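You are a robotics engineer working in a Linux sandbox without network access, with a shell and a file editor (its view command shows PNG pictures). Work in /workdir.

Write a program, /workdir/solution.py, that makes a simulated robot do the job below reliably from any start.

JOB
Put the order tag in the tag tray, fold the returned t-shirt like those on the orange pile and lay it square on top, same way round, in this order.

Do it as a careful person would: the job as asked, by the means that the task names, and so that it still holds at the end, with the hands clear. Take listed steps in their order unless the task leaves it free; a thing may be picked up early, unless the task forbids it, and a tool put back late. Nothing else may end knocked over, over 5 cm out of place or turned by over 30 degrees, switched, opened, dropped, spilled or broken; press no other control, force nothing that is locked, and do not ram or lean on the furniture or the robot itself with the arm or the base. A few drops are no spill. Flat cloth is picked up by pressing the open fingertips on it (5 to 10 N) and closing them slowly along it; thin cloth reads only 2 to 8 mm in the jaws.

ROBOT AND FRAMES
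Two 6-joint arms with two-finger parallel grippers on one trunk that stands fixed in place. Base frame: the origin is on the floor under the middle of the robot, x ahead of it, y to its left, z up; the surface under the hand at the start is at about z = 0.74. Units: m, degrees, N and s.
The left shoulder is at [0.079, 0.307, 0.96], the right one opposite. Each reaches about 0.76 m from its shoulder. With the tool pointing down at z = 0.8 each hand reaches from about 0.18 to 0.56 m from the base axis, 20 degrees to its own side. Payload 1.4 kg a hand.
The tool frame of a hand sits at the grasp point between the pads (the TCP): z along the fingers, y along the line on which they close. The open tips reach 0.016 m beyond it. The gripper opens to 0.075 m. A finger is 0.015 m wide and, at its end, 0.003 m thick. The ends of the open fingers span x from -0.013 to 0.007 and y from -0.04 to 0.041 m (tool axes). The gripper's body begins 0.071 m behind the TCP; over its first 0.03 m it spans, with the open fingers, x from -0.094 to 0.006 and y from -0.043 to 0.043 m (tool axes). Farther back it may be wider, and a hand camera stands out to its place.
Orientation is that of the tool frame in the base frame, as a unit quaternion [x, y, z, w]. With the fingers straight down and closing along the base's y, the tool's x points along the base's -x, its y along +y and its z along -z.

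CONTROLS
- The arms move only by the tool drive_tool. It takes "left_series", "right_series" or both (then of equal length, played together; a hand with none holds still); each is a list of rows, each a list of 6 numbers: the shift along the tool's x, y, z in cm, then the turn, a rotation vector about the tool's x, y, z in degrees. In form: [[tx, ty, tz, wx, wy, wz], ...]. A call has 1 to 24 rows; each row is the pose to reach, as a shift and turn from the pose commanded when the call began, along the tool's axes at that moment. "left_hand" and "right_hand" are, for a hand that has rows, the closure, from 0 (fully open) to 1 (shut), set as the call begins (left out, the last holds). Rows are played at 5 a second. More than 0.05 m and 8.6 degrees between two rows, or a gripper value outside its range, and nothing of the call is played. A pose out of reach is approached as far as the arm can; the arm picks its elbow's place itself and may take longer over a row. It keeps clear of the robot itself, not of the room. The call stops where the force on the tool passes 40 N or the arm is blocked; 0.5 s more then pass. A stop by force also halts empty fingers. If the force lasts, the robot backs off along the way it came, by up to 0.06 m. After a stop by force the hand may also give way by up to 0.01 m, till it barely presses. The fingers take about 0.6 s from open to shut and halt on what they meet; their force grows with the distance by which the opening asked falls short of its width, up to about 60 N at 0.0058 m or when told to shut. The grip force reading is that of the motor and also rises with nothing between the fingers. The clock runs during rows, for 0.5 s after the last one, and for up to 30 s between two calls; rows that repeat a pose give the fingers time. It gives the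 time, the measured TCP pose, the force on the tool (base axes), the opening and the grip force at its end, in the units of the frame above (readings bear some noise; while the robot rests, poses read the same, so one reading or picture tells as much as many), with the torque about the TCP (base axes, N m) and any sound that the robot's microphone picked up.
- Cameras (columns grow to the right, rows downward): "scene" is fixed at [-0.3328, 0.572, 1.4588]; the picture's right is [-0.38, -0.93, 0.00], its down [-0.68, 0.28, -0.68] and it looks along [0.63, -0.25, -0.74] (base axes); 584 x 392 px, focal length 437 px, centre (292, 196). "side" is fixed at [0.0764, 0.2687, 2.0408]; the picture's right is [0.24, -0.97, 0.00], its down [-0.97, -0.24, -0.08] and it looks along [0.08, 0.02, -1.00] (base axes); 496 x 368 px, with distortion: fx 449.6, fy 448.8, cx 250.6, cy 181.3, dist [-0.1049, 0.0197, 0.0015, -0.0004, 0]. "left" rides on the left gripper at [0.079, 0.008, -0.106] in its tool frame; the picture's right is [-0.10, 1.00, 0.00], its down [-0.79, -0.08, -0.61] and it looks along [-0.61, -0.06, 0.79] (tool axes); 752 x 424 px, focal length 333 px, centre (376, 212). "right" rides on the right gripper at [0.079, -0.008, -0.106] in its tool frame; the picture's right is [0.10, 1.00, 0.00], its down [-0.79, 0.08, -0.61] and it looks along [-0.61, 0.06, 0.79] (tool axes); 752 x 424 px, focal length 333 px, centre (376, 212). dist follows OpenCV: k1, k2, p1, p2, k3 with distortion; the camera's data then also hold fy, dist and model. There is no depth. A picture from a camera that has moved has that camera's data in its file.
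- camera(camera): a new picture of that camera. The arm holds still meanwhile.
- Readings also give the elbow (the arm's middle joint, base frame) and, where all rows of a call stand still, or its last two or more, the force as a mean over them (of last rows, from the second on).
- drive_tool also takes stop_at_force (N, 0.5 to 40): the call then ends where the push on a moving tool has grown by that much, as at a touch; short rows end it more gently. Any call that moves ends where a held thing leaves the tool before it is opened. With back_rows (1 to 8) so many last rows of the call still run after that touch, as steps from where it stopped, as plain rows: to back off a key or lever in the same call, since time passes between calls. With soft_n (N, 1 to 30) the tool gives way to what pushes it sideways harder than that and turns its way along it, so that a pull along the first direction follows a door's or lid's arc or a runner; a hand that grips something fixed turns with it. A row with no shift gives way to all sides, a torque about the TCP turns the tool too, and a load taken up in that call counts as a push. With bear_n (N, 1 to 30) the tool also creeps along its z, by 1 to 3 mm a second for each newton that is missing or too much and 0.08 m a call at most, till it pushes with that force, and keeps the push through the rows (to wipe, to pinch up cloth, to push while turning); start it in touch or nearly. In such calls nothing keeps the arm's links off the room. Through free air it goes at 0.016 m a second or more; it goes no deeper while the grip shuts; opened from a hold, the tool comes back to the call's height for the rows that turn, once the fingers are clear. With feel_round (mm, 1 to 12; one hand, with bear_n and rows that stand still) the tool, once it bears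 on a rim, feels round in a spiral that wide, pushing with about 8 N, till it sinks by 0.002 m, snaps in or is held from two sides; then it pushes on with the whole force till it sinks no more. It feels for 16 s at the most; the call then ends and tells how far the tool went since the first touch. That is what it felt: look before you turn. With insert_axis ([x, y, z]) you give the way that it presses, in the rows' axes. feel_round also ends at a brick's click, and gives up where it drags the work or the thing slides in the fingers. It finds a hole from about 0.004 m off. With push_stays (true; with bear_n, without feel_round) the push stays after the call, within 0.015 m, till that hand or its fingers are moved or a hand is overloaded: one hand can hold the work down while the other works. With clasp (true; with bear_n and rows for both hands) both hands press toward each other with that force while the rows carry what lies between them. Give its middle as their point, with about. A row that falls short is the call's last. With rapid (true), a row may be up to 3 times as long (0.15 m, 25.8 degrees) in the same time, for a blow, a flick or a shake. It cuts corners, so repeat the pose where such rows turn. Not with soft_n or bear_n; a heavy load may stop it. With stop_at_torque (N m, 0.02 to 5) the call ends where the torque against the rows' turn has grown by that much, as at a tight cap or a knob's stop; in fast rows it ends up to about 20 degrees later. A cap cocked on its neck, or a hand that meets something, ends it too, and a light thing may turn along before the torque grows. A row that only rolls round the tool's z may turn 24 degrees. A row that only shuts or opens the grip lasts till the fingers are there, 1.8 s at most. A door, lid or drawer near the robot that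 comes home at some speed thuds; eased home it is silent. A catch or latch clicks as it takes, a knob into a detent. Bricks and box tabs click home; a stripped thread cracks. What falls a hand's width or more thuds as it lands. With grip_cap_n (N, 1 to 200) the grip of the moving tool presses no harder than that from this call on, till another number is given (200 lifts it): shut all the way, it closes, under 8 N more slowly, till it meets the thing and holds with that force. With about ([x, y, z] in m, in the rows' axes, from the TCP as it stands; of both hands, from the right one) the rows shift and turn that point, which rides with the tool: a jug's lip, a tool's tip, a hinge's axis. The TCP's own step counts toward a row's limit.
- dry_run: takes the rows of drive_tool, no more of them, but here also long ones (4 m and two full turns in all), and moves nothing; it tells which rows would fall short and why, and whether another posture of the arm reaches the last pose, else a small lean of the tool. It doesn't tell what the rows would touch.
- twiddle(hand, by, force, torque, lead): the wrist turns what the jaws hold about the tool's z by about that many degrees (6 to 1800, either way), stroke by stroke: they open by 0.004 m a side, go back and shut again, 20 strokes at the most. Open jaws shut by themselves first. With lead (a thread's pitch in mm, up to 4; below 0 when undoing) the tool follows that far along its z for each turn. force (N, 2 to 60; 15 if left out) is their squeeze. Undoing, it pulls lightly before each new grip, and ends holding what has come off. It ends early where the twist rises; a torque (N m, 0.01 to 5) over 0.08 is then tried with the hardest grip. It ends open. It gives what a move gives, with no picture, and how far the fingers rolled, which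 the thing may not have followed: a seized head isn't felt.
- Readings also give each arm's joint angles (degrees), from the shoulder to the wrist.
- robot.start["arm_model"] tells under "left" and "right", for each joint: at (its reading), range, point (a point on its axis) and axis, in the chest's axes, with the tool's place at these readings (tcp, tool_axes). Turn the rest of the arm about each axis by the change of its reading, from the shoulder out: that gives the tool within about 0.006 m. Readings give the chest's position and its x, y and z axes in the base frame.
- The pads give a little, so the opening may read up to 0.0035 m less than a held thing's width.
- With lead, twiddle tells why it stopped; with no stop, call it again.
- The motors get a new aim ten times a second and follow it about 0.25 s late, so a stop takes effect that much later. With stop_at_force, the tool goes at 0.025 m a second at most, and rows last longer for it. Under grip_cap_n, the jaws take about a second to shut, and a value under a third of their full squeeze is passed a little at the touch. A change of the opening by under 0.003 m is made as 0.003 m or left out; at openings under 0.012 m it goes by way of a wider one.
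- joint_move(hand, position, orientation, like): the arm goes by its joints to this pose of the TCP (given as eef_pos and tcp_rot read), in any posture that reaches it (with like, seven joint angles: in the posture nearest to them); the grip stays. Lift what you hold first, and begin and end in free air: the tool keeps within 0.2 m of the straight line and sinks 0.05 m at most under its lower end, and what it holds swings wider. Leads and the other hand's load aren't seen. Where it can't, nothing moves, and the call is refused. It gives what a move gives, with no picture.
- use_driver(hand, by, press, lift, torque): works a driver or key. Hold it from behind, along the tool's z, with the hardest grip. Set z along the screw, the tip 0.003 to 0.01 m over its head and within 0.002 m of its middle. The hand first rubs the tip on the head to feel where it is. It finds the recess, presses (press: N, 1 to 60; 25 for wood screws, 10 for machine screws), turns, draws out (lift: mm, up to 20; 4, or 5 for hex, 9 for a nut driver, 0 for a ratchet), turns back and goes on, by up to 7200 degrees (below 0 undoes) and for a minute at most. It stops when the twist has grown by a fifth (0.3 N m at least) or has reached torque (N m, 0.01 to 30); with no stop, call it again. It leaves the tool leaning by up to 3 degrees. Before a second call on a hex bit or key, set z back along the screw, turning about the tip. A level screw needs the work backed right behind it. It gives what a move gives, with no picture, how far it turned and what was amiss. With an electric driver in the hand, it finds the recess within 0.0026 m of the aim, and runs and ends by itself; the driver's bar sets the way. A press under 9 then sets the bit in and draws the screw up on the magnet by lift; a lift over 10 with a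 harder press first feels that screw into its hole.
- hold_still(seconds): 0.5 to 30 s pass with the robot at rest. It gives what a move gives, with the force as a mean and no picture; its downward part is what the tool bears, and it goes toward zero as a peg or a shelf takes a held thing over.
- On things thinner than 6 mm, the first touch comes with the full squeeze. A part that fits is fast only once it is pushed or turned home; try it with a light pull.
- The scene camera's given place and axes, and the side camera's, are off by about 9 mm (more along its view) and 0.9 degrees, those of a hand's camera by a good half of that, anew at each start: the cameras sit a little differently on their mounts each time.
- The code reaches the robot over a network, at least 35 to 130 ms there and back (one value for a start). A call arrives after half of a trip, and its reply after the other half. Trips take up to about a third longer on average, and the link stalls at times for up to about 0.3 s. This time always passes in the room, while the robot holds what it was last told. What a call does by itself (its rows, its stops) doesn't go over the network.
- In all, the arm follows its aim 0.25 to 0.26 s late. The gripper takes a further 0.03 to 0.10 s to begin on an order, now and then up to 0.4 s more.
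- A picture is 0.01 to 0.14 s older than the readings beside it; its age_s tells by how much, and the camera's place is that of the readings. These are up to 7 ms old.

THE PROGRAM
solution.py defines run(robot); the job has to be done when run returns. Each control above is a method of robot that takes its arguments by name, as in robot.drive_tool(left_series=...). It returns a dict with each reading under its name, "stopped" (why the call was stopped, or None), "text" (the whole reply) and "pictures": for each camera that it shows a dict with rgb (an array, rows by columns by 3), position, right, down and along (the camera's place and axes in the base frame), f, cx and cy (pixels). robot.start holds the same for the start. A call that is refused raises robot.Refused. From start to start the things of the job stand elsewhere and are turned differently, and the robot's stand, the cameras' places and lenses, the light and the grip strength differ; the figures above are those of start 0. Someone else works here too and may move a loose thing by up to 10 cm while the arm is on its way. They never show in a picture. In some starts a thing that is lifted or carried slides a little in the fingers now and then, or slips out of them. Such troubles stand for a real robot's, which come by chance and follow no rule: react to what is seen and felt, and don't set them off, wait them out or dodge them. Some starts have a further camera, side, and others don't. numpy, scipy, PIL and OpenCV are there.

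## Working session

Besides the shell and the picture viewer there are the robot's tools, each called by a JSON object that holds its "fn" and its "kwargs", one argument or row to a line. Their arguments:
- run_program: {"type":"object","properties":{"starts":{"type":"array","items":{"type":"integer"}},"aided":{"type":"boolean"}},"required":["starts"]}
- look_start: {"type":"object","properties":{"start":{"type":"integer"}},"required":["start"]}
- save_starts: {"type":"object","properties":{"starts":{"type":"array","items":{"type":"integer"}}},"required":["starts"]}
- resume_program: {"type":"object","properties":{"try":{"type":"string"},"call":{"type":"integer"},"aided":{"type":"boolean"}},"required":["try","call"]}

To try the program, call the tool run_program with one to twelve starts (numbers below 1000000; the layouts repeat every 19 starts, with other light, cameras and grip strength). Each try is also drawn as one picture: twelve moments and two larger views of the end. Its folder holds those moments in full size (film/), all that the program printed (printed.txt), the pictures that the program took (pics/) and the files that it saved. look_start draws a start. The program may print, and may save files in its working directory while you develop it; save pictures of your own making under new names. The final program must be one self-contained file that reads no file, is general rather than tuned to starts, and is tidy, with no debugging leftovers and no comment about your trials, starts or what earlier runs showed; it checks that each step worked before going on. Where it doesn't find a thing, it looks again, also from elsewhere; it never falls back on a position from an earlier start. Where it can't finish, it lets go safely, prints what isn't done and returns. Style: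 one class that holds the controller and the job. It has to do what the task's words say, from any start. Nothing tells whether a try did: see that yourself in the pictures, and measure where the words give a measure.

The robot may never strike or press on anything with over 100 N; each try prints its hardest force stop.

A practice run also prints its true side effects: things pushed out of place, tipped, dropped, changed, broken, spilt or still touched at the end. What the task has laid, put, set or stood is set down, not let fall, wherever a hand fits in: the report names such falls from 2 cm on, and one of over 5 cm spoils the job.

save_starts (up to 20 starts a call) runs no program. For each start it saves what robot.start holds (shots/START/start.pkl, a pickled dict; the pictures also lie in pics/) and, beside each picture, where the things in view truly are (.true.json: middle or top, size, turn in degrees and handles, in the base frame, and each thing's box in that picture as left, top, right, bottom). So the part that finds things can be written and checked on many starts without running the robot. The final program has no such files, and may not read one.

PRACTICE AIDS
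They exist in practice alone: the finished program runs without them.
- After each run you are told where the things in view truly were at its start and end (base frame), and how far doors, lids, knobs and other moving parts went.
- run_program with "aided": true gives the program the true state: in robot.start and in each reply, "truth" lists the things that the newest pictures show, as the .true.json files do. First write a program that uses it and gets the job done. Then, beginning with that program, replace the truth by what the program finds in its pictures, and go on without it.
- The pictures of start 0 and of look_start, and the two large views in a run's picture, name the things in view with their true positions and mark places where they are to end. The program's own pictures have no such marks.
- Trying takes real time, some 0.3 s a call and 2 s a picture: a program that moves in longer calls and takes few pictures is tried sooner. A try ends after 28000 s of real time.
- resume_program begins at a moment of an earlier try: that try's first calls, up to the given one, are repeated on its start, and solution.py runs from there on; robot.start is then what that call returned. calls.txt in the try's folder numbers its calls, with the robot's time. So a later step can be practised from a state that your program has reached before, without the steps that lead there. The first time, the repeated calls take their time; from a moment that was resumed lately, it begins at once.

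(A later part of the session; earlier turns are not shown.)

```bash
cd /workdir && cat src/c_tag.py && sed -n 1,270p src/d_cloth.py
```

```text
    def nearer_hand(self, place):
        return min(HANDS, key=lambda hand: self.radius(hand, place[:2]))

    def look_for(self, thing):
        """Find a thing afresh, where it was last seen or else all round; the pictures that show it."""
        if thing in self.places:
            place = self.places[thing]
            hand = self.nearer_hand(place)
            views = [self.peek(hand, self.lookout(hand, place, swing, 0.14, 0.26, -2 * swing)) for swing in (-10, 10)]
            if self.locate(views, thing):
                return views
        views = []
        for hand, side in zip(HANDS, (1, -1)):
            views += [self.peek(hand, self.raised(hand, side * azimuth, radius, 0.3))
                      for azimuth, radius in ((-50, 0.2), (-20, 0.33), (10, 0.2), (40, 0.33), (80, 0.2))]
            self.rest([hand])
        views += [self.shoot(camera) for camera in self.fixed_cameras]
        if not self.locate(views, thing):
            raise RuntimeError(f'the {thing} is not to be seen')
        return views

    # ------------------------------------------------------------------- the tag

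    def grip_width(self, hand):
        return self.reading[hand + '_grip_width']

    def correct(self, hand, pose):
        """A pose shifted to make up for how far the hand now trails its command."""
        miss = self.aimed(hand)[0] - self.actual(hand)[0]
        return pose[0] + np.clip(miss, -0.008, 0.008), pose[1]

    def tag_grasp(self, hands):
        """The hand and pose that take the tag most squarely, across its width if possible."""
        tag, options = self.places['tag'], []
        for hand, quarter in itertools.product(hands, range(4)):
            heading = tag[2] + 90 * quarter
            pose = self.level_stance(hand, self.point(tag, 0.02), [heading])
            if pose is None:
                continue
            fingers = tag[:2] + np.outer([-0.042, 0.042], self.direction(heading + 90))
            cramped = max(0, 0.012 - min(self.outside(box, fingers).min() for box in self.obstacles()))
            cost = (self.angle_between(pose[1], self.attitude(heading)) + 40 * (quarter % 2) + 5000 * cramped
                    + 0.1 * abs(self.wrap(heading - self.azimuth(hand, tag)))
                    + 500 * max(0, self.radius(hand, self.places['tray'][:2]) - 0.55))
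            options.append((cost, hand, pose))
        if not options:
            raise RuntimeError('the tag is out of reach')
        return min(options, key=lambda option: option[0])[1:]

    def pick_tag(self):
        """The hand that now holds the tag, or None."""
        hand = self.tag_grasp(HANDS)[0]
        for _ in range(4):
            before = self.places['tag']
            position, axes = self.tag_grasp([hand])[1]
            self.travel(hand, self.lean(hand, position + 0.06 * UP, axes), 0.1, FULL_OPENING, 0.235)
            if not self.locate([self.shoot(hand)], 'tag'):
                return None
            after = self.places['tag']
            if np.linalg.norm(after[:2] - before[:2]) < 0.012 and abs(self.wrap(after[2] - before[2], 180)) < 8:
                break
        position = self.point(self.places['tag'], 0.02)
        self.move({hand: [(position + 0.035 * UP, axes)]}, 0.1)
        if self.move({hand: [self.correct(hand, (position, axes))]}, 0.08):
            self.set_jaws([hand], 0.0, grip_cap_n=25)
        self.holding[hand] = 0.03 < self.grip_width(hand) < 0.068
        if self.holding[hand]:
            return hand
        self.set_jaws([hand], FULL_OPENING)
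        return None

    def tray_stance(self, hand, grasp):
        """A pose that sets the tag down in the tray, leaning as nearly as possible as in the grasp."""
        tray, options = self.places['tray'], []
        inward = -self.direction(self.azimuth(hand, tray))
        for shift, turn in itertools.product((0.0, 0.018), range(-90, 91, 15)):
            axes = self.turn(2, self.azimuth(hand, tray) + turn - self.bearing(grasp[:, 1]) + 90) @ grasp
            pose = self.lean(hand, self.point(tray[:2] + shift * inward, 0.026), axes)
            if pose is not None:
                lean = self.angle_between(axes, pose[1])
                options.append((lean + 100 * shift + 0.02 * abs(turn),
                                (pose[0] + 0.02 * np.sin(np.radians(lean)) * UP, pose[1])))
        if not options:
            raise RuntimeError('the tray is out of reach')
        return min(options, key=lambda option: option[0])[1]

    def carry_tag(self, hand):
        grasp, width = self.aimed(hand)[1], self.grip_width(hand)
        for _ in range(4):
            before = self.places['tray']
            position, axes = self.tray_stance(hand, grasp)
            above = self.lean(hand, self.point(position, 0.075), axes)
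            if not self.move({hand: self.way_over(hand, above, 0.075)}, 0.15) or self.grip_width(hand) < 0.02:
                break
            if not self.locate([self.shoot(camera) for camera in (hand, *self.fixed_cameras)], 'tray'):
                self.places['tray'] = before
            if np.linalg.norm(self.places['tray'][:2] - before[:2]) < 0.015:
                self.move({hand: [self.correct(hand, (position, axes))]}, 0.08)
                break
        self.holding[hand] = False
        self.set_jaws([hand], min(FULL_OPENING, width + 0.014))
        position, axes = self.aimed(hand)
        self.move({hand: [self.lean(hand, self.point(position, 0.1), axes)]}, 0.15)

    def put_tag_in_tray(self):
        for _ in range(6):
            self.look_for('tray')
            self.look_for('tag')
            if self.outside(self.box_of('tray'), self.places['tag']) < -0.02:
                return
            hand = self.pick_tag()
            if hand:
                self.carry_tag(hand)
                self.places['tag'] = self.places['tray']
        raise RuntimeError('the tag is not in the tray')

    # -------------------------------------------------------- seeing the t-shirt

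    def clearance(self, points, things=('tray', 'pile')):
        """How far points are from things."""
        return np.minimum.reduce([np.ones(np.shape(points)[:-1]), *(self.outside(box, points) for box in self.obstacles(things))])

    def room(self, points, things=('tray', 'pile')):
        """How far points are from the table's edge and from things."""
        return np.minimum(-self.outside(self.table, points), self.clearance(points, things))

    def chart(self, views, height=0.005):
        """The t-shirt from above: cells that some picture shows as cloth and none as table."""
        grid = self.grid((-0.1, -0.9), (1.0, 0.8), CELL)
        seen = []
        for view in views:
            labels = view['labels'].copy()
            for thing in ('tray', 'pile'):
                corners = self.solid(thing, self.places[thing])
                corners[:, :2] += 0.12 * (corners[:, :2] - self.places[thing][:2])
                pixels = self.pixels_of(view, corners)
                if np.abs(pixels).max() < 5000:
                    hidden = cv2.fillConvexPoly(np.zeros_like(labels), cv2.convexHull(pixels.astype(np.int32)), 1)
                    labels[(hidden > 0) & (labels != TABLE)] = OTHER
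            seen.append(self.sample(view, labels, grid, height))
        seen = np.array(seen)
        votes, bare = ((seen == CLOTH) | (seen == PRINT)).sum(axis=0), seen == TABLE
        # A view that alone shows much table where the others show cloth is misplaced.
        strays = (bare & (bare.sum(axis=0) == 1) & (votes >= 3)).sum(axis=(1, 2)) * CELL ** 2
        trusted = (strays < 0.003) | (strays < strays.max())
        cloth = (votes > 0) & ~bare[trusted].any(axis=0)
        cloth = self.morph(cloth & (self.outside(self.table, grid) < 0.002), cv2.MORPH_OPEN, 3)
        outlines = self.outlines(self.morph(cloth, cv2.MORPH_CLOSE, 5))
        if not outlines or max(map(cv2.contourArea, outlines)) * CELL ** 2 < 0.003:
            return None
        outline = max(outlines, key=cv2.contourArea)
        mask = cv2.fillPoly(np.zeros(cloth.shape, np.uint8), [outline], 1) > 0
        printed = self.morph(mask, cv2.MORPH_ERODE, 3) & ((seen == PRINT).sum(axis=0) > 0.5 * (seen == CLOTH).sum(axis=0))
        return {'grid': grid, 'mask': mask, 'points': grid[mask], 'print': grid[printed], 'views': views,
                'outline': grid[outline[:, 1], outline[:, 0]], 'middle': grid[mask].mean(axis=0),
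                'area': mask.sum() * CELL ** 2, 'height': height}

    def watch(self, middle, height=0.005):
        """Look at the t-shirt, thought to lie round a place, from several sides."""
        for attempt in range(3):
            views = []
            for hand in HANDS:
                if self.radius(hand, middle) < 0.75 or attempt:
                    for swing, distance in ((-12, 0.36), (12, 0.2)) if hand == 'left' else ((12, 0.36), (-12, 0.2)):
                        views.append(self.peek(hand, self.lookout(hand, middle, swing * (1 + 2 * attempt), distance)))
                self.rest([hand])
            shirt = self.chart(views + [self.shoot(camera) for camera in self.fixed_cameras], height)
            if shirt and (attempt or np.linalg.norm(shirt['middle'] - middle) < 0.2):
                return shirt
            middle = shirt['middle'] if shirt else middle
        raise RuntimeError('the t-shirt is not to be seen')

    @staticmethod
    def tip(shirt, spot):
        """A point of the outline, with the way into the cloth and the share of cloth round it."""
        near = shirt['points'][np.linalg.norm(shirt['points'] - spot, axis=1) < 0.04]
        inward = near.mean(axis=0) - spot
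        return {'at': spot, 'inward': inward / np.linalg.norm(inward), 'cover': len(near) * CELL ** 2 / (np.pi * 0.04 ** 2)}

    def tips(self, shirt):
        """The corners of the outline, sharpest first."""
        found = []
        for tip in sorted((self.tip(shirt, spot) for spot in shirt['outline'][::2]), key=lambda tip: tip['cover']):
            if tip['cover'] < 0.4 and all(np.linalg.norm(tip['at'] - other['at']) > 0.06 for other in found):
                found.append(tip)
        return found

    def edge_near(self, shirt, spot):
        """The point of the cloth's edge that is nearest to a spot, and the way into the cloth there."""
        outline = shirt['outline']
        index = np.linalg.norm(outline - spot, axis=1).argmin()
        piece = outline[np.arange(index - 6, index + 7) % len(outline)]
        middle = piece.mean(axis=0)
        along, inward = np.linalg.svd(piece - middle)[2]
        near = shirt['points'][np.linalg.norm(shirt['points'] - middle, axis=1) < 0.02]
        return middle + along * (along @ (outline[index] - middle)), inward * np.sign(inward @ (near.mean(axis=0) - middle))

    @staticmethod
    def beyond(polygon, points):
        """How far points lie outside a polygon; negative within it."""
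        edges = np.roll(polygon, -1, axis=0) - polygon
        spans = np.asarray(points)[..., None, :] - polygon
        shares = np.clip((spans * edges).sum(axis=-1) / (edges ** 2).sum(axis=-1), 0, 1)
        distances = np.linalg.norm(spans - shares[..., None] * edges, axis=-1).min(axis=-1)
        angles = np.degrees(np.arctan2(spans[..., 1], spans[..., 0]))
        winding = ShirtFolder.wrap(np.roll(angles, -1, axis=-1) - angles).sum(axis=-1)
        return np.where(np.abs(winding) > 180, -distances, distances)

    def fit(self, shirt, polygon, place):
        """The place (x, y, turn), near a given one, at which a pattern's outline best agrees with the cloth's."""
        outline = self.thinned(shirt['outline'], 250)
        terms = [(np.arange(3), lambda place: 1000 * self.beyond(polygon, self.to_local(place, outline)), 0.05)]
        return self.adjust(place, np.array([0.02, 0.02, 5]), terms, np.geomspace(15, 5, 6))

    @staticmethod
    def sun_on(shirt):
        """Where the print is, if most of it shows; else None."""
        return np.median(shirt['print'], axis=0) if len(shirt['print']) * CELL ** 2 > 0.002 else None

    def recognise(self, shirt):
        """The place of the hem's middle and the way to the collar, for cloth that lies more or less open."""
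        step, centre = 4 * CELL, np.array([0.21, 0.0])
        window = self.grid((-0.4, -0.4), (0.405, 0.405), step) + centre
        body = self.beyond(BODY, window) / step
        whole = np.minimum(self.beyond(SHIRT, window) / step, body)
        # Cloth counts for a place within the pattern and against it outside, most of all near the hem's edges.
        worth = np.select([whole > 0, body > 0, window[..., 0] > 0.25], [np.maximum(0.5 - 0.8 * whole, -2), 0.6, 0.7], 1.0)
        worth = (worth - 2 * body * np.exp(-body ** 2 / 4) * (window[..., 0] < 0.18)).astype(np.float32)
        cloth = cv2.resize(shirt['mask'].astype(np.float32), None, fx=0.25, fy=0.25, interpolation=cv2.INTER_AREA)
        spots, sun = shirt['grid'][0, 0] + step * (self.grid((0, 0), cloth.shape, 1) + 0.375), self.sun_on(shirt)
        best = (-np.inf, None)
        for turn in range(0, 360, 6):
            turned = cv2.warpAffine(worth, cv2.getRotationMatrix2D((40, 40), turn, 1), worth.shape,
                                    borderMode=cv2.BORDER_REPLICATE)
            score = cv2.filter2D(cloth, -1, turned, borderType=cv2.BORDER_CONSTANT)
            if sun is not None:
                misses = np.linalg.norm(spots + self.to_base((0, 0, turn), SHIRT_SUN - centre) - sun, axis=-1)
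                score = score + 150 / (1 + (misses / 0.03) ** 2)
            if score.max() > best[0]:
                best = score.max(), np.r_[self.to_base((*spots.reshape(-1, 2)[score.argmax()], turn), -centre), turn]
        return best[1]

    def corners(self, shirt, place):
        """The tips that stand for the hem's ends and the sleeves, in turn round the cloth, each with a cost for doubt."""
        local, found = self.to_local(place, shirt['outline']), []
        for side, part in ((-1, 'hem'), (-1, 'sleeve'), (1, 'sleeve'), (1, 'hem')):
            corner, outward, slack = ((0.0, 0.155), (-1.0, 1.0), 0.025) if part == 'hem' else ((0.31, 0.21), (0.3, 1.0), 0.045)
            index = (local * [1, side] @ outward).argmax()
            doubt = max(0.0, np.linalg.norm(local[index] * [1, side] - corner) / slack - 1)
            found.append({**self.tip(shirt, shirt['outline'][index]), 'part': part, 'doubt': 0.6 * doubt})
        return found

    def realign(self, hand, shirt, spot):
        """How far from its charted place a hand's camera, close by, sees the cloth's edge round a spot."""
        view = self.shoot(hand)
        table = self.morph(self.morph(view['labels'] == TABLE, cv2.MORPH_OPEN, 3), cv2.MORPH_DILATE, 11)
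        edge = np.vstack(self.outlines(self.morph(view['labels'] == CLOTH, cv2.MORPH_OPEN, 5)) + [np.zeros((0, 2), int)])
        points = self.on_plane(view, self.rays_of(view, edge[table[edge[:, 1], edge[:, 0]]]), shirt['height'])
        points = self.thinned(points[np.linalg.norm(points - spot, axis=1) < 0.1], 80)
        if len(points) < 20:
            return np.zeros(2)
        outline = shirt['outline'][::3]
        terms = [(np.arange(2), lambda shift: 1000 * self.beyond(outline, points - shift), 2 / len(points))]
        return self.adjust(np.zeros(2), np.full(2, 0.004), terms, np.geomspace(25, 5, 6))

    # ------------------------------------------------------------ handling cloth

    def pinch_margin(self, hand, points, things=('tray', 'pile')):
        """Roughly how far within a hand's reach for a pinch the points lie."""
        radius = self.radius(hand, points)
        return np.minimum.reduce([PINCH_REACH - radius, radius - 0.18,
                                  self.outside(MOUNTING_PLATE, points) - 0.075 - 0.35 * np.maximum(radius - 0.45, 0),
                                  -self.outside(self.table, points) - 0.01, self.clearance(points, things) - 0.045])

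    def pinch_choices(self, hand, spot, heading):
        """All poses with level fingertips at a spot, best first, each with a cost for leaning and for its heading."""
        if self.room(spot, ['pile']) < 0.008 or self.clearance(spot, ['tray']) < 0.04:
            return []
        azimuth, choices = self.azimuth(hand, spot), []
        for swing, tilt in itertools.product(range(-105, 106, 15), range(-28, 45, 8)):
            axes = self.attitude(azimuth + swing, tilt)
            pose = self.point(spot, 0) - FINGER_TIP * axes[:, 2], axes
            if all(self.reaches(hand, pose[0] + rise * UP, axes) for rise in (-0.004, 0.04)):
                choices.append((abs(self.wrap(azimuth + swing - heading, 180)) + abs(tilt) + 0.1 * abs(swing), pose))
        return sorted(choices, key=lambda choice: choice[0])

    def best_ways(self, choices):
        """Of each hand's ways, given with their costs, the cheapest that leave the arms room; or None."""
        if not all(choices.values()):
            return None
        if len(choices) == 1:
            return {hand: min(choice, key=lambda option: option[0])[1] for hand, choice in choices.items()}
        left, right = (np.array([[self.balls(hand, pose) for pose in way] for _, way in choices[hand]]) for hand in HANDS)
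        gaps = np.array([(np.linalg.norm(balls[:, :, None, :3] - right[:, :, None, :, :3], axis=-1)
                          - balls[:, :, None, 3] - right[:, :, None, :, 3]).min(axis=(1, 2, 3)) for balls in left])
        costs = np.add.outer(*([cost for cost, _ in choices[hand]] for hand in HANDS))
        best = np.unravel_index((costs - 4000 * np.minimum(gaps, 0.04) + 1e4 * (gaps < ARMS_GAP)).argmin(), gaps.shape)
        return {hand: choices[hand][index][1] for hand, index in zip(HANDS, best)} if gaps[best] >= ARMS_GAP else None

    def holding_at(self, hand, tip, axes):
        """The pose with the fingertips at a point that differs least from these axes, or None."""
        for twist in (0, -12, 12, -24, 24, -36, 36, -50, 50):
            pose = tip - FINGER_TIP * axes[:, 2], self.turn(2, twist) @ axes
            for _ in range(2):
                pose = pose and self.lean(hand, tip - FINGER_TIP * pose[1][:, 2], pose[1])
            if pose:
                return pose
        return None

    def plan_hold(self, tips, turns, heading):
        """Ways that pinch at each hand's first point and lead the tips through the others, turned as asked; or None."""
        choices = {}
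        for hand, points in tips.items():
            choices[hand] = []
            for cost, first in self.pinch_choices(hand, points[0][:2], heading)[:40]:
                way, strain = [first], []
                for tip, turn in zip(points[1:], turns[1:]):
                    way.append(self.holding_at(hand, tip, turn @ first[1]))
                    if way[-1] is None or self.angle_between(way[-1][1], way[-2][1]) > 75:
                        break
                    strain.append(self.angle_between(way[-1][1], turn @ first[1]))
                else:
                    choices[hand].append((cost + np.mean(strain) + strain[-1], way))
        return self.best_ways(choices)

    def shifted(self, hand, pose, shift):
        """A pose moved by a level shift, and leaned if it then has to."""
        return self.lean(hand, pose[0] + np.r_[shift, 0], pose[1]) or pose

    def hover(self, poses, opening):
        """Take empty hands to poses near each other, one after the other; whether they got there."""
        if len(poses) == 1:
            self.travel(*next(iter(poses.items())), 0.1, opening)
            return True
        second, height = max(itertools.product(HANDS, (0.06, 0.1, 0.16)), key=lambda option: self.gap_on_way(
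            option[0], self.way_over(option[0], poses[option[0]], option[1]), poses[self.other(option[0])]))
        self.travel(self.other(second), poses[self.other(second)], 0.1, opening)
        return self.move({second: self.way_over(second, poses[second], height)}, 0.4, opening)

    def close_on_cloth(self, aims, force):
        """Come down on the cloth, bear on it and shut the fingers."""
        self.move({hand: [(position + 0.014 * UP, axes)] for hand, (position, axes) in aims.items()}, 0.12)
        self.move({hand: [self.correct(hand, (position + 0.005 * UP, axes))] for hand, (position, axes) in aims.items()}, 0.1)
        self.holding.update(dict.fromkeys(aims, True))
        light = list(aims)
        for _ in range(4):
            self.move({hand: [self.aimed(hand)] * 3 for hand in light}, bear_n=force)
            light = [hand for hand in light if self.reading[hand + '_wrist_force'][2] < 4]
            if not light:
                break
        self.set_jaws(aims, 0.0, bear_n=force, grip_cap_n=60)

    def pinch(self, poses, shirt, opening=0.04):
        """Pinch the cloth at a pose for each hand; the corrections of the aims, or None if one got none."""
        if not self.hover({hand: self.lean(hand, position + 0.05 * UP, axes) for hand, (position, axes) in poses.items()}, opening):
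            return None
        shifts = {hand: self.realign(hand, shirt, position[:2]) for hand, (position, _) in poses.items()}
        if max(map(np.linalg.norm, shifts.values())) > 0.035:
            return None
        for attempt in range(3):
            aims = {}
            for hand, (position, axes) in poses.items():
                inward = shirt['middle'] - position[:2]
                # Leaning fingers slide forward as they bear down, so they start a little short.
                aims[hand] = self.shifted(hand, (position, axes), shifts[hand] - 0.018 * axes[:2, 2]
                                          + 0.005 * attempt * inward / np.linalg.norm(inward))
            self.close_on_cloth(aims, 6 + attempt)
            poses = {hand: pose for hand, pose in poses.items() if not self.has_cloth(hand)}
            if not poses:
                return shifts
            self.move({hand: [(aims[hand][0] + 0.025 * UP, aims[hand][1])] for hand in poses}, 0.12)
            self.set_jaws(poses, opening + 0.008 * (attempt + 1))
        return None

    def has_cloth(self, hand):
        return self.grip_width(hand) > 0.0008

    def let_go(self, hands, stroke=None, opening=0.025):
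        """Open the fingers, stroke the pinched end flat if asked to, and draw them up till they shut on nothing."""
        self.set_jaws(hands, opening)
        if stroke:
            self.move(stroke, 0.1)
        self.holding.update(dict.fromkeys(hands, False))
        low = {hand: self.aimed(hand) for hand in hands}
        for attempt in range(1, 4):
```

```bash
cd /workdir && sed -n 271,540p src/d_cloth.py
```

```text
            self.raise_hands(low, 0.07)
            self.set_jaws(low, 0.0)
            low = {hand: pose for hand, pose in low.items() if self.has_cloth(hand)}
            if not low:
                return
            self.move({hand: [pose] for hand, pose in low.items()}, 0.1)
            self.set_jaws(low, 0.05)
            self.move({hand: [self.lean(hand, position - 0.03 * attempt * axes[:, 2], axes) or (position, axes)]
                       for hand, (position, axes) in low.items()}, 0.1)
        self.raise_hands(low, 0.07)

    def set_down(self):
        """Lower whatever the hands hold, hanging cloth on a free part of the table, and let go."""
        full = [hand for hand in HANDS if self.holding[hand] and self.has_cloth(hand)]
        hands = [hand for hand in full if self.aimed(hand)[0][2] > TABLE_Z + 0.16]
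        for _ in range(3):
            if hands and self.arms_gap({hand: self.aimed(hand) for hand in HANDS}) < 0.04:
                self.step_apart()
        if len(hands) == 2:
            end = self.plan_lay(0.3, 0.2, 0.15)
            self.lay_out(min(self.hands_apart(), 0.45), end, 0.2)
        elif hands:
            hand = hands[0]
            self.let_go([self.other(hand)])
            self.rest([self.other(hand)])
            self.trail(hand, [])
        else:
            for hand in full:
                position, axes = self.aimed(hand)
                self.move({hand: [(self.point(position, min(position[2] - TABLE_Z, 0.025)), axes)]}, 0.1, stop_at_force=10)
        if any(self.holding.values()):
            self.let_go([hand for hand in HANDS if self.holding[hand]], opening=0.06)

    def pair(self, middle, facing, width, height):
        """Poses of both hands side by side, on a line across the direction that they face."""
        poses = {}
        for hand, side in zip(HANDS, (0.5, -0.5)):
            spot = np.asarray(middle) + side * width * self.direction(facing + 90)
            roll = np.clip(0.7 * self.wrap(facing - self.azimuth(hand, spot)), -50, 50)
            poses[hand] = self.stance(hand, self.point(spot, height), roll)
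        return poses

    def move_pair(self, steps, **options):
        poses = [pose for pose in (self.pair(*step) for step in steps) if all(pose.values())]
        return bool(poses) and self.move({hand: [pose[hand] for pose in poses] for hand in HANDS}, **options)

    # ----------------------------------------------------------------- spreading

    def hands_apart(self):
        return np.linalg.norm(self.actual('left')[0] - self.actual('right')[0])

    def hanging_place(self):
        """Where the hands hold the cloth up: ahead of the robot, well over the table."""
        spots = np.c_[np.full(41, 0.44), np.linspace(-0.2, 0.2, 41)]
        return spots[(np.minimum(self.room(spots), 0.16) - 0.1 * np.abs(spots[:, 1])).argmax()]

    def plan_lift(self, poses, centre):
        """Waypoints that raise two pinches and turn them square to the robot without the arms' meeting; or None."""
        left, right = (poses[hand][0][:2] for hand in HANDS)
        middle, facing = (left + right) / 2, self.wrap(self.bearing(left - right) - 90)
        width, high, best = max(0.22, np.linalg.norm(left - right) - 0.02), self.hanging_place(), (ARMS_GAP, None)
        for turns, heights in (((0.8, 0.45), (0.22, 0.38)), ((0.6, 0.25), (0.14, 0.3)), ((0.55, 0.1), (0.07, 0.15))):
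            steps = [self.pair((middle + centre) / 2, turns[0] * facing, width, heights[0]),
                     self.pair((centre + high) / 2, turns[1] * facing, width, heights[1]),
                     self.pair(high, 0.0, width, HANG_HEIGHT)]
            ways = {hand: [(position, axes), self.lean(hand, position + 0.04 * UP, axes),
                           *(step[hand] for step in steps if all(step.values()))] for hand, (position, axes) in poses.items()}
            gap = all(steps[-1].values()) and min(self.least_gap(ways), 0.04)
            if gap > best[0]:
                best = gap, {hand: way[1:] for hand, way in ways.items()}
        return best[1]

    def lift_and_stretch(self, ways):
        """Raise both pinches, part them till the cloth is taut and shake it; the taut width, or None if it slipped."""
        high, width = self.hanging_place(), np.linalg.norm(ways['left'][-1][0] - ways['right'][-1][0])
        if not self.move(ways):
            return None
        while width - self.hands_apart() < 0.015:
            width += 0.035
            if width > 0.6 or not self.move_pair([(high, 0.0, width, HANG_HEIGHT)]):
                return None
        width = self.hands_apart() - 0.012
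        shaken = self.move_pair([(high, 0.0, width, HANG_HEIGHT - dip) for dip in (0, 0.09, 0, 0.09, 0, 0)], speed=0.6)
        return width if shaken and all(map(self.has_cloth, HANDS)) else None

    def best_lay(self, facings, rate):
        """The best rating of a lay and its end (x, y, facing); rate gets a function from the lay's frame to the base's."""
        ends = self.grid((0.1, -0.5), (0.72, 0.5), 0.01).reshape(-1, 2)
        scores = np.array([rate(lambda ahead, across: ends + self.to_base((0, 0, facing), (ahead, across)), facing)
                           - 1e-4 * abs(facing) for facing in facings])
        facing, end = np.unravel_index(scores.argmax(), scores.shape)
        return scores.max(), np.array([*ends[end], facings[facing]])

    def plan_lay(self, width, depth, margin=0.03, hem=None):
        """Where the hands end that lay cloth ahead of them, or behind them, so that its far tips can be pinched next;
        or the hem's ends, if the hem hangs from a hand."""
        def rate(at, facing):
            room = np.minimum.reduce([self.room(at(ahead, across)) for ahead in np.linspace(0, depth, 5)
                                      for across in np.linspace(-1, 1, 7) * (0.02 + (width + ahead / depth * (0.33 - width)) / 2)])
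            reach = np.minimum.reduce([part for hand, side in SIDES.items() for part in (
                self.pinch_margin(hand, at(0, side * width / 2), ()) + 0.02,
                -self.outside(self.table, at(0, side * width / 2)) - margin,
                HIGH_REACH - self.radius(hand, at(depth, side * width / 2)))])
            if hem is None:
                wanted = [(hand, depth - 0.02, side * 0.135) for hand, side in SIDES.items()]
            else:
                across = SIDES[hem] * (width / 2 - 0.01)
                wanted = [(hem, max(depth - 0.04, 0), across), (self.other(hem), min(depth + 0.04, 0), across)]
            onward = np.minimum(*(self.pinch_margin(hand, at(ahead, across)) for hand, ahead, across in wanted))
            return (np.minimum(room, 0.03) + 3 * np.minimum(reach, 0.0) + 0.5 * np.minimum(onward, 0.04)
                    + 1.5 * np.minimum(onward, 0.01) + 5e-4 * min(SIDES.get(hem, 0) * facing, 30))
        return self.best_lay(np.arange(-60.0, 61.0, 7.5), rate)[1]

    def plan_final_lay(self, things=('tray', 'pile')):
        """A rating of the best lay for folding, by the hem and with the collar towards the robot, and its end."""
        def rate(at, _):
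            def least(measure, alongs, acrosses):
                return np.minimum.reduce([measure(at(-along, across)) for along in alongs for across in acrosses])

            def inside(points):
                return -self.outside(self.table, points)

            def within(reach, along, across):
                return np.minimum(*(reach - self.radius(hand, at(-along, side * across)) for hand, side in SIDES.items()))

            def clear(points):
                return self.clearance(points, things)
            body = least(clear, np.linspace(-0.02, 0.38, 6), np.linspace(-0.157, 0.157, 5)) - 0.045
            sleeves = (0.23, 0.31), (-0.22, 0.22)
            lying = np.minimum(least(inside, (0, 0.38), (-0.09, 0.09)) - 0.015, least(inside, (0.32,), (0,)) - 0.07)
            near = least(lambda points: self.outside(MOUNTING_PLATE, points) - 0.05, (0.41,), (-0.075, 0.075))
            # The hands have to reach the hem's ends, the end of the half fold, and the pile before the fold.
            far = np.minimum(within(PINCH_REACH, 0.005, 0.146), within(0.68, -0.015, 0.06))
            needs = np.minimum(far + 0.025, 0) + np.minimum(within(0.545, 0.445, 0.08), 0) + np.minimum(near, 0)
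            return (2 * needs + np.minimum(body, 0) + np.minimum(lying, 0) + 0.15 * np.minimum(far, 0.03)
                    + 0.3 * np.minimum(least(clear, *sleeves) - 0.02, 0) + 0.15 * np.minimum(least(inside, *sleeves) - 0.02, 0)
                    + 0.1 * np.minimum(np.minimum(near, lying), 0.04))
        return self.best_lay(np.arange(-45.0, 46.0, 5.0), rate)

    @staticmethod
    def descent(run, length):
        """Distances from the end and heights by which a hand lays down cloth that hangs from it."""
        return [(run, length + 0.02), *np.linspace((run - 0.012, min(run, length) - 0.01), (0.025, 0.028), 6), (0.0, 0.02)]

    def lay_out(self, width, end, depth):
        """Lay the hanging cloth so that it ends ahead of the hands by a depth, or behind them if that is negative."""
        way, length = np.sign(depth) * self.direction(end[2]), abs(depth)
        run = max([run for run in np.arange(0.1, length + 0.02, 0.01)
                   if all(self.pair(end[:2] + (run + 0.01) * way, end[2], width, length + 0.02).values())], default=0.1)
        if not self.move_pair([(end[:2] + run * way, end[2], width, HANG_HEIGHT - 0.04)], speed=0.15):
            return False
        self.call('hold_still', seconds=1.0)
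        if not self.move_pair([(end[:2] + along * way, end[2], width, height) for along, height in self.descent(run, length)],
                              speed=0.18):
            return False
        self.let_go(HANDS, {hand: [self.shifted(hand, self.aimed(hand), -0.025 * way)] for hand in HANDS})
        return True

    def holds(self, shirt, place, tried):
        """Ways to hold the t-shirt by two tips, most promising first: the tips, the kind of hold and how to lay it."""
        options = [(5 - 3 * min(np.linalg.norm(left['at'] - right['at']), 0.3) + left['cover'] + right['cover'],
                    (left, right), 'any') for left, right in itertools.permutations(self.tips(shirt), 2)]
        corners = self.corners(shirt, place) if shirt['area'] > HEAP_AREA else []
        face_up = self.sun_on(shirt) is not None
        for index, step in itertools.product(range(len(corners)), (1, -1)):
            left, right = corners[index], corners[(index + step) % 4]
            # Taken clockwise, the side that lies on top hangs towards the robot.
            kind = left['part'], right['part'], (step == -1) != face_up
            lays = max(LAYS_LEFT.get(kind, 2.6), 1.6 * face_up)
            again = 2 * (tried[-1:] == [(kind, face_up)]) + 0.15 * tried.count((kind, face_up))
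            options.append((lays + again + left['doubt'] + right['doubt'], (left, right), kind))
        ranked = []
        for cost, (left, right), kind in options:
            across = self.wrap(self.bearing(left['at'] - right['at']) - 90)
            if abs(across) < 115 and np.linalg.norm(left['at'] - right['at']) > 0.16:
                ranked.append((cost + 0.3 * (across / 90) ** 2 + 0.15 * self.chance.random(), (left, right), across, kind))
        return [option[1:] for option in sorted(ranked, key=lambda option: option[0])]

    def plan_grasp(self, shirt, place, tried):
        """The best hold that the hands can take: its kind, the poses for pinching and the way up; or None."""
        insets = (0.022, 0.034, 0.046) if self.sun_on(shirt) is None else (0.022, 0.034, 0.046, 0.06, 0.075)
        for tips, across, kind in self.holds(shirt, place, tried):
            choices = {}
            for hand, tip in zip(HANDS, tips):
                spots = (tip['at'] + inset * tip['inward'] for inset in insets)
                choices[hand] = next(filter(None, (self.pinch_choices(hand, spot, 0.5 * across) for spot in spots)), [])
            ways = self.best_ways({hand: [(cost, [pose]) for cost, pose in choice] for hand, choice in choices.items()})
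            poses = ways and {hand: way[0] for hand, way in ways.items()}
            lift = poses and self.plan_lift(poses, shirt['middle'])
            if lift:
                return kind, poses, lift
        return None

    def trail(self, hand, way):
        """Lead the hand that holds the cloth along a way, then lay the cloth in a line where both can take its ends."""
        middles = self.grid((0.15, -0.5), (0.65, 0.5), 0.02).reshape(-1, 2)
        best = (-np.inf, None)
        for angle in np.arange(20.0, 161.0, 10.0):
            half = 0.2 * self.direction(angle)
            room = np.minimum.reduce([self.room(middles + share * half) for share in np.linspace(-1, 1, 9)]) - 0.08
            reach = np.minimum(self.pinch_margin('left', middles + half), self.pinch_margin('right', middles - half))
            score = np.minimum(room, 0.05) + 2 * np.minimum(reach, 0.08) - 1e-4 * abs(angle - 90) - 0.05 * np.abs(middles[:, 1])
            if score.max() > best[0]:
                best = score.max(), (middles[score.argmax()] - half, middles[score.argmax()] + half)
        start, end = best[1] if hand == 'left' else best[1][::-1]
        way = [*way, (start, 0.52), *((end + share * (start - end), 0.025 + 0.45 * share ** 0.9) for share in np.linspace(1, 0, 7))]
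        self.move({hand: [pose for pose in (self.stance(hand, self.point(*step)) for step in way) if pose]})
        self.let_go([hand])

    def fetch(self, shirt):
        """Lift the t-shirt with one hand, by a tip if one can be had, and lay it before both."""
        tips = [tip['at'] + 0.022 * tip['inward'] for tip in self.tips(shirt)]
        for spot in [*self.chance.permutation(tips), *self.chance.permutation(shirt['points'])[:100]]:
            hand = self.nearer_hand(spot)
            choices = self.pinch_margin(hand, spot) > 0 and self.pinch_choices(hand, spot, self.azimuth(hand, spot))
            if choices:
                if self.pinch({hand: choices[0][1]}, shirt):
                    self.trail(hand, [(spot, 0.07), ((spot + shirt['middle']) / 2, 0.25), (shirt['middle'], 0.45)])
                return
        raise RuntimeError('the t-shirt is out of reach')

    def lies_flat(self, shirt, place, least_area):
        """Whether the t-shirt lies face down with its collar towards the robot and its body spread out."""
        local = self.to_local(place, shirt['outline'])
        body = (local[:, 0] < 0.2) | (np.abs(local[:, 1]) < 0.1)
        pattern = self.grid((0, -0.24), (0.44, 0.24), 0.01)
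        on_table = np.mean(self.outside(self.table, self.to_base(place, pattern[self.beyond(SHIRT, pattern) < 0])) < 0)
        return (np.percentile(np.abs(self.beyond(SHIRT, local[body])), 90) < 0.02 and shirt['area'] > least_area * on_table
                and abs(self.wrap(place[2])) > 120 and len(shirt['print']) * CELL ** 2 < 0.0008)

    def shake_out(self, shirt, place, tried):
        """Lift the t-shirt and lay it again, more open than it was; whether that was the lay for folding."""
        grasp = self.plan_grasp(shirt, place, tried)
        if grasp is None:
            self.fetch(shirt)
            return False
        kind, poses, lift = grasp
        tried.append((kind, self.sun_on(shirt) is not None))
        width = self.pinch(poses, shirt) and self.lift_and_stretch(lift)
        if not width:
            return False
        if kind == ('hem', 'hem', True) and width < 0.335:
            return self.lay_out(width, self.plan_final_lay()[1], -0.42)
        if kind != 'any' and kind[0] != kind[1] and 0.3 < width < 0.42:
            # Held by a side, it is laid face up, so that the hem's ends then come into the proper hands.
            depth = 0.34 if kind[2] else -0.34
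            self.lay_out(width, self.plan_lay(width, depth, hem=HANDS[kind.index('hem')]), depth)
        else:
            depth, margin = (0.33, 0.03) if shirt['area'] > HEAP_AREA else (0.25, 0.12)
            self.lay_out(width, self.plan_lay(width, depth, margin), depth)
        return False

    def spread(self, shirt):
        """Lay the t-shirt flat, face down, with its collar towards the robot; its chart and its place."""
        tried, place = [], self.recognise(shirt)
        for least_area in np.linspace(0.138, 0.118, MOST_LAYS):
            final = self.shake_out(shirt, place, tried)
            if any(self.holding.values()):
                self.set_down()
            shirt = self.watch(self.hanging_place())
            place = self.recognise(shirt)
            if final and self.lies_flat(shirt, self.fit(shirt, SHIRT, place), least_area):
                return shirt, self.fit(shirt, SHIRT, place)
        raise RuntimeError('the t-shirt is not spread out')
```

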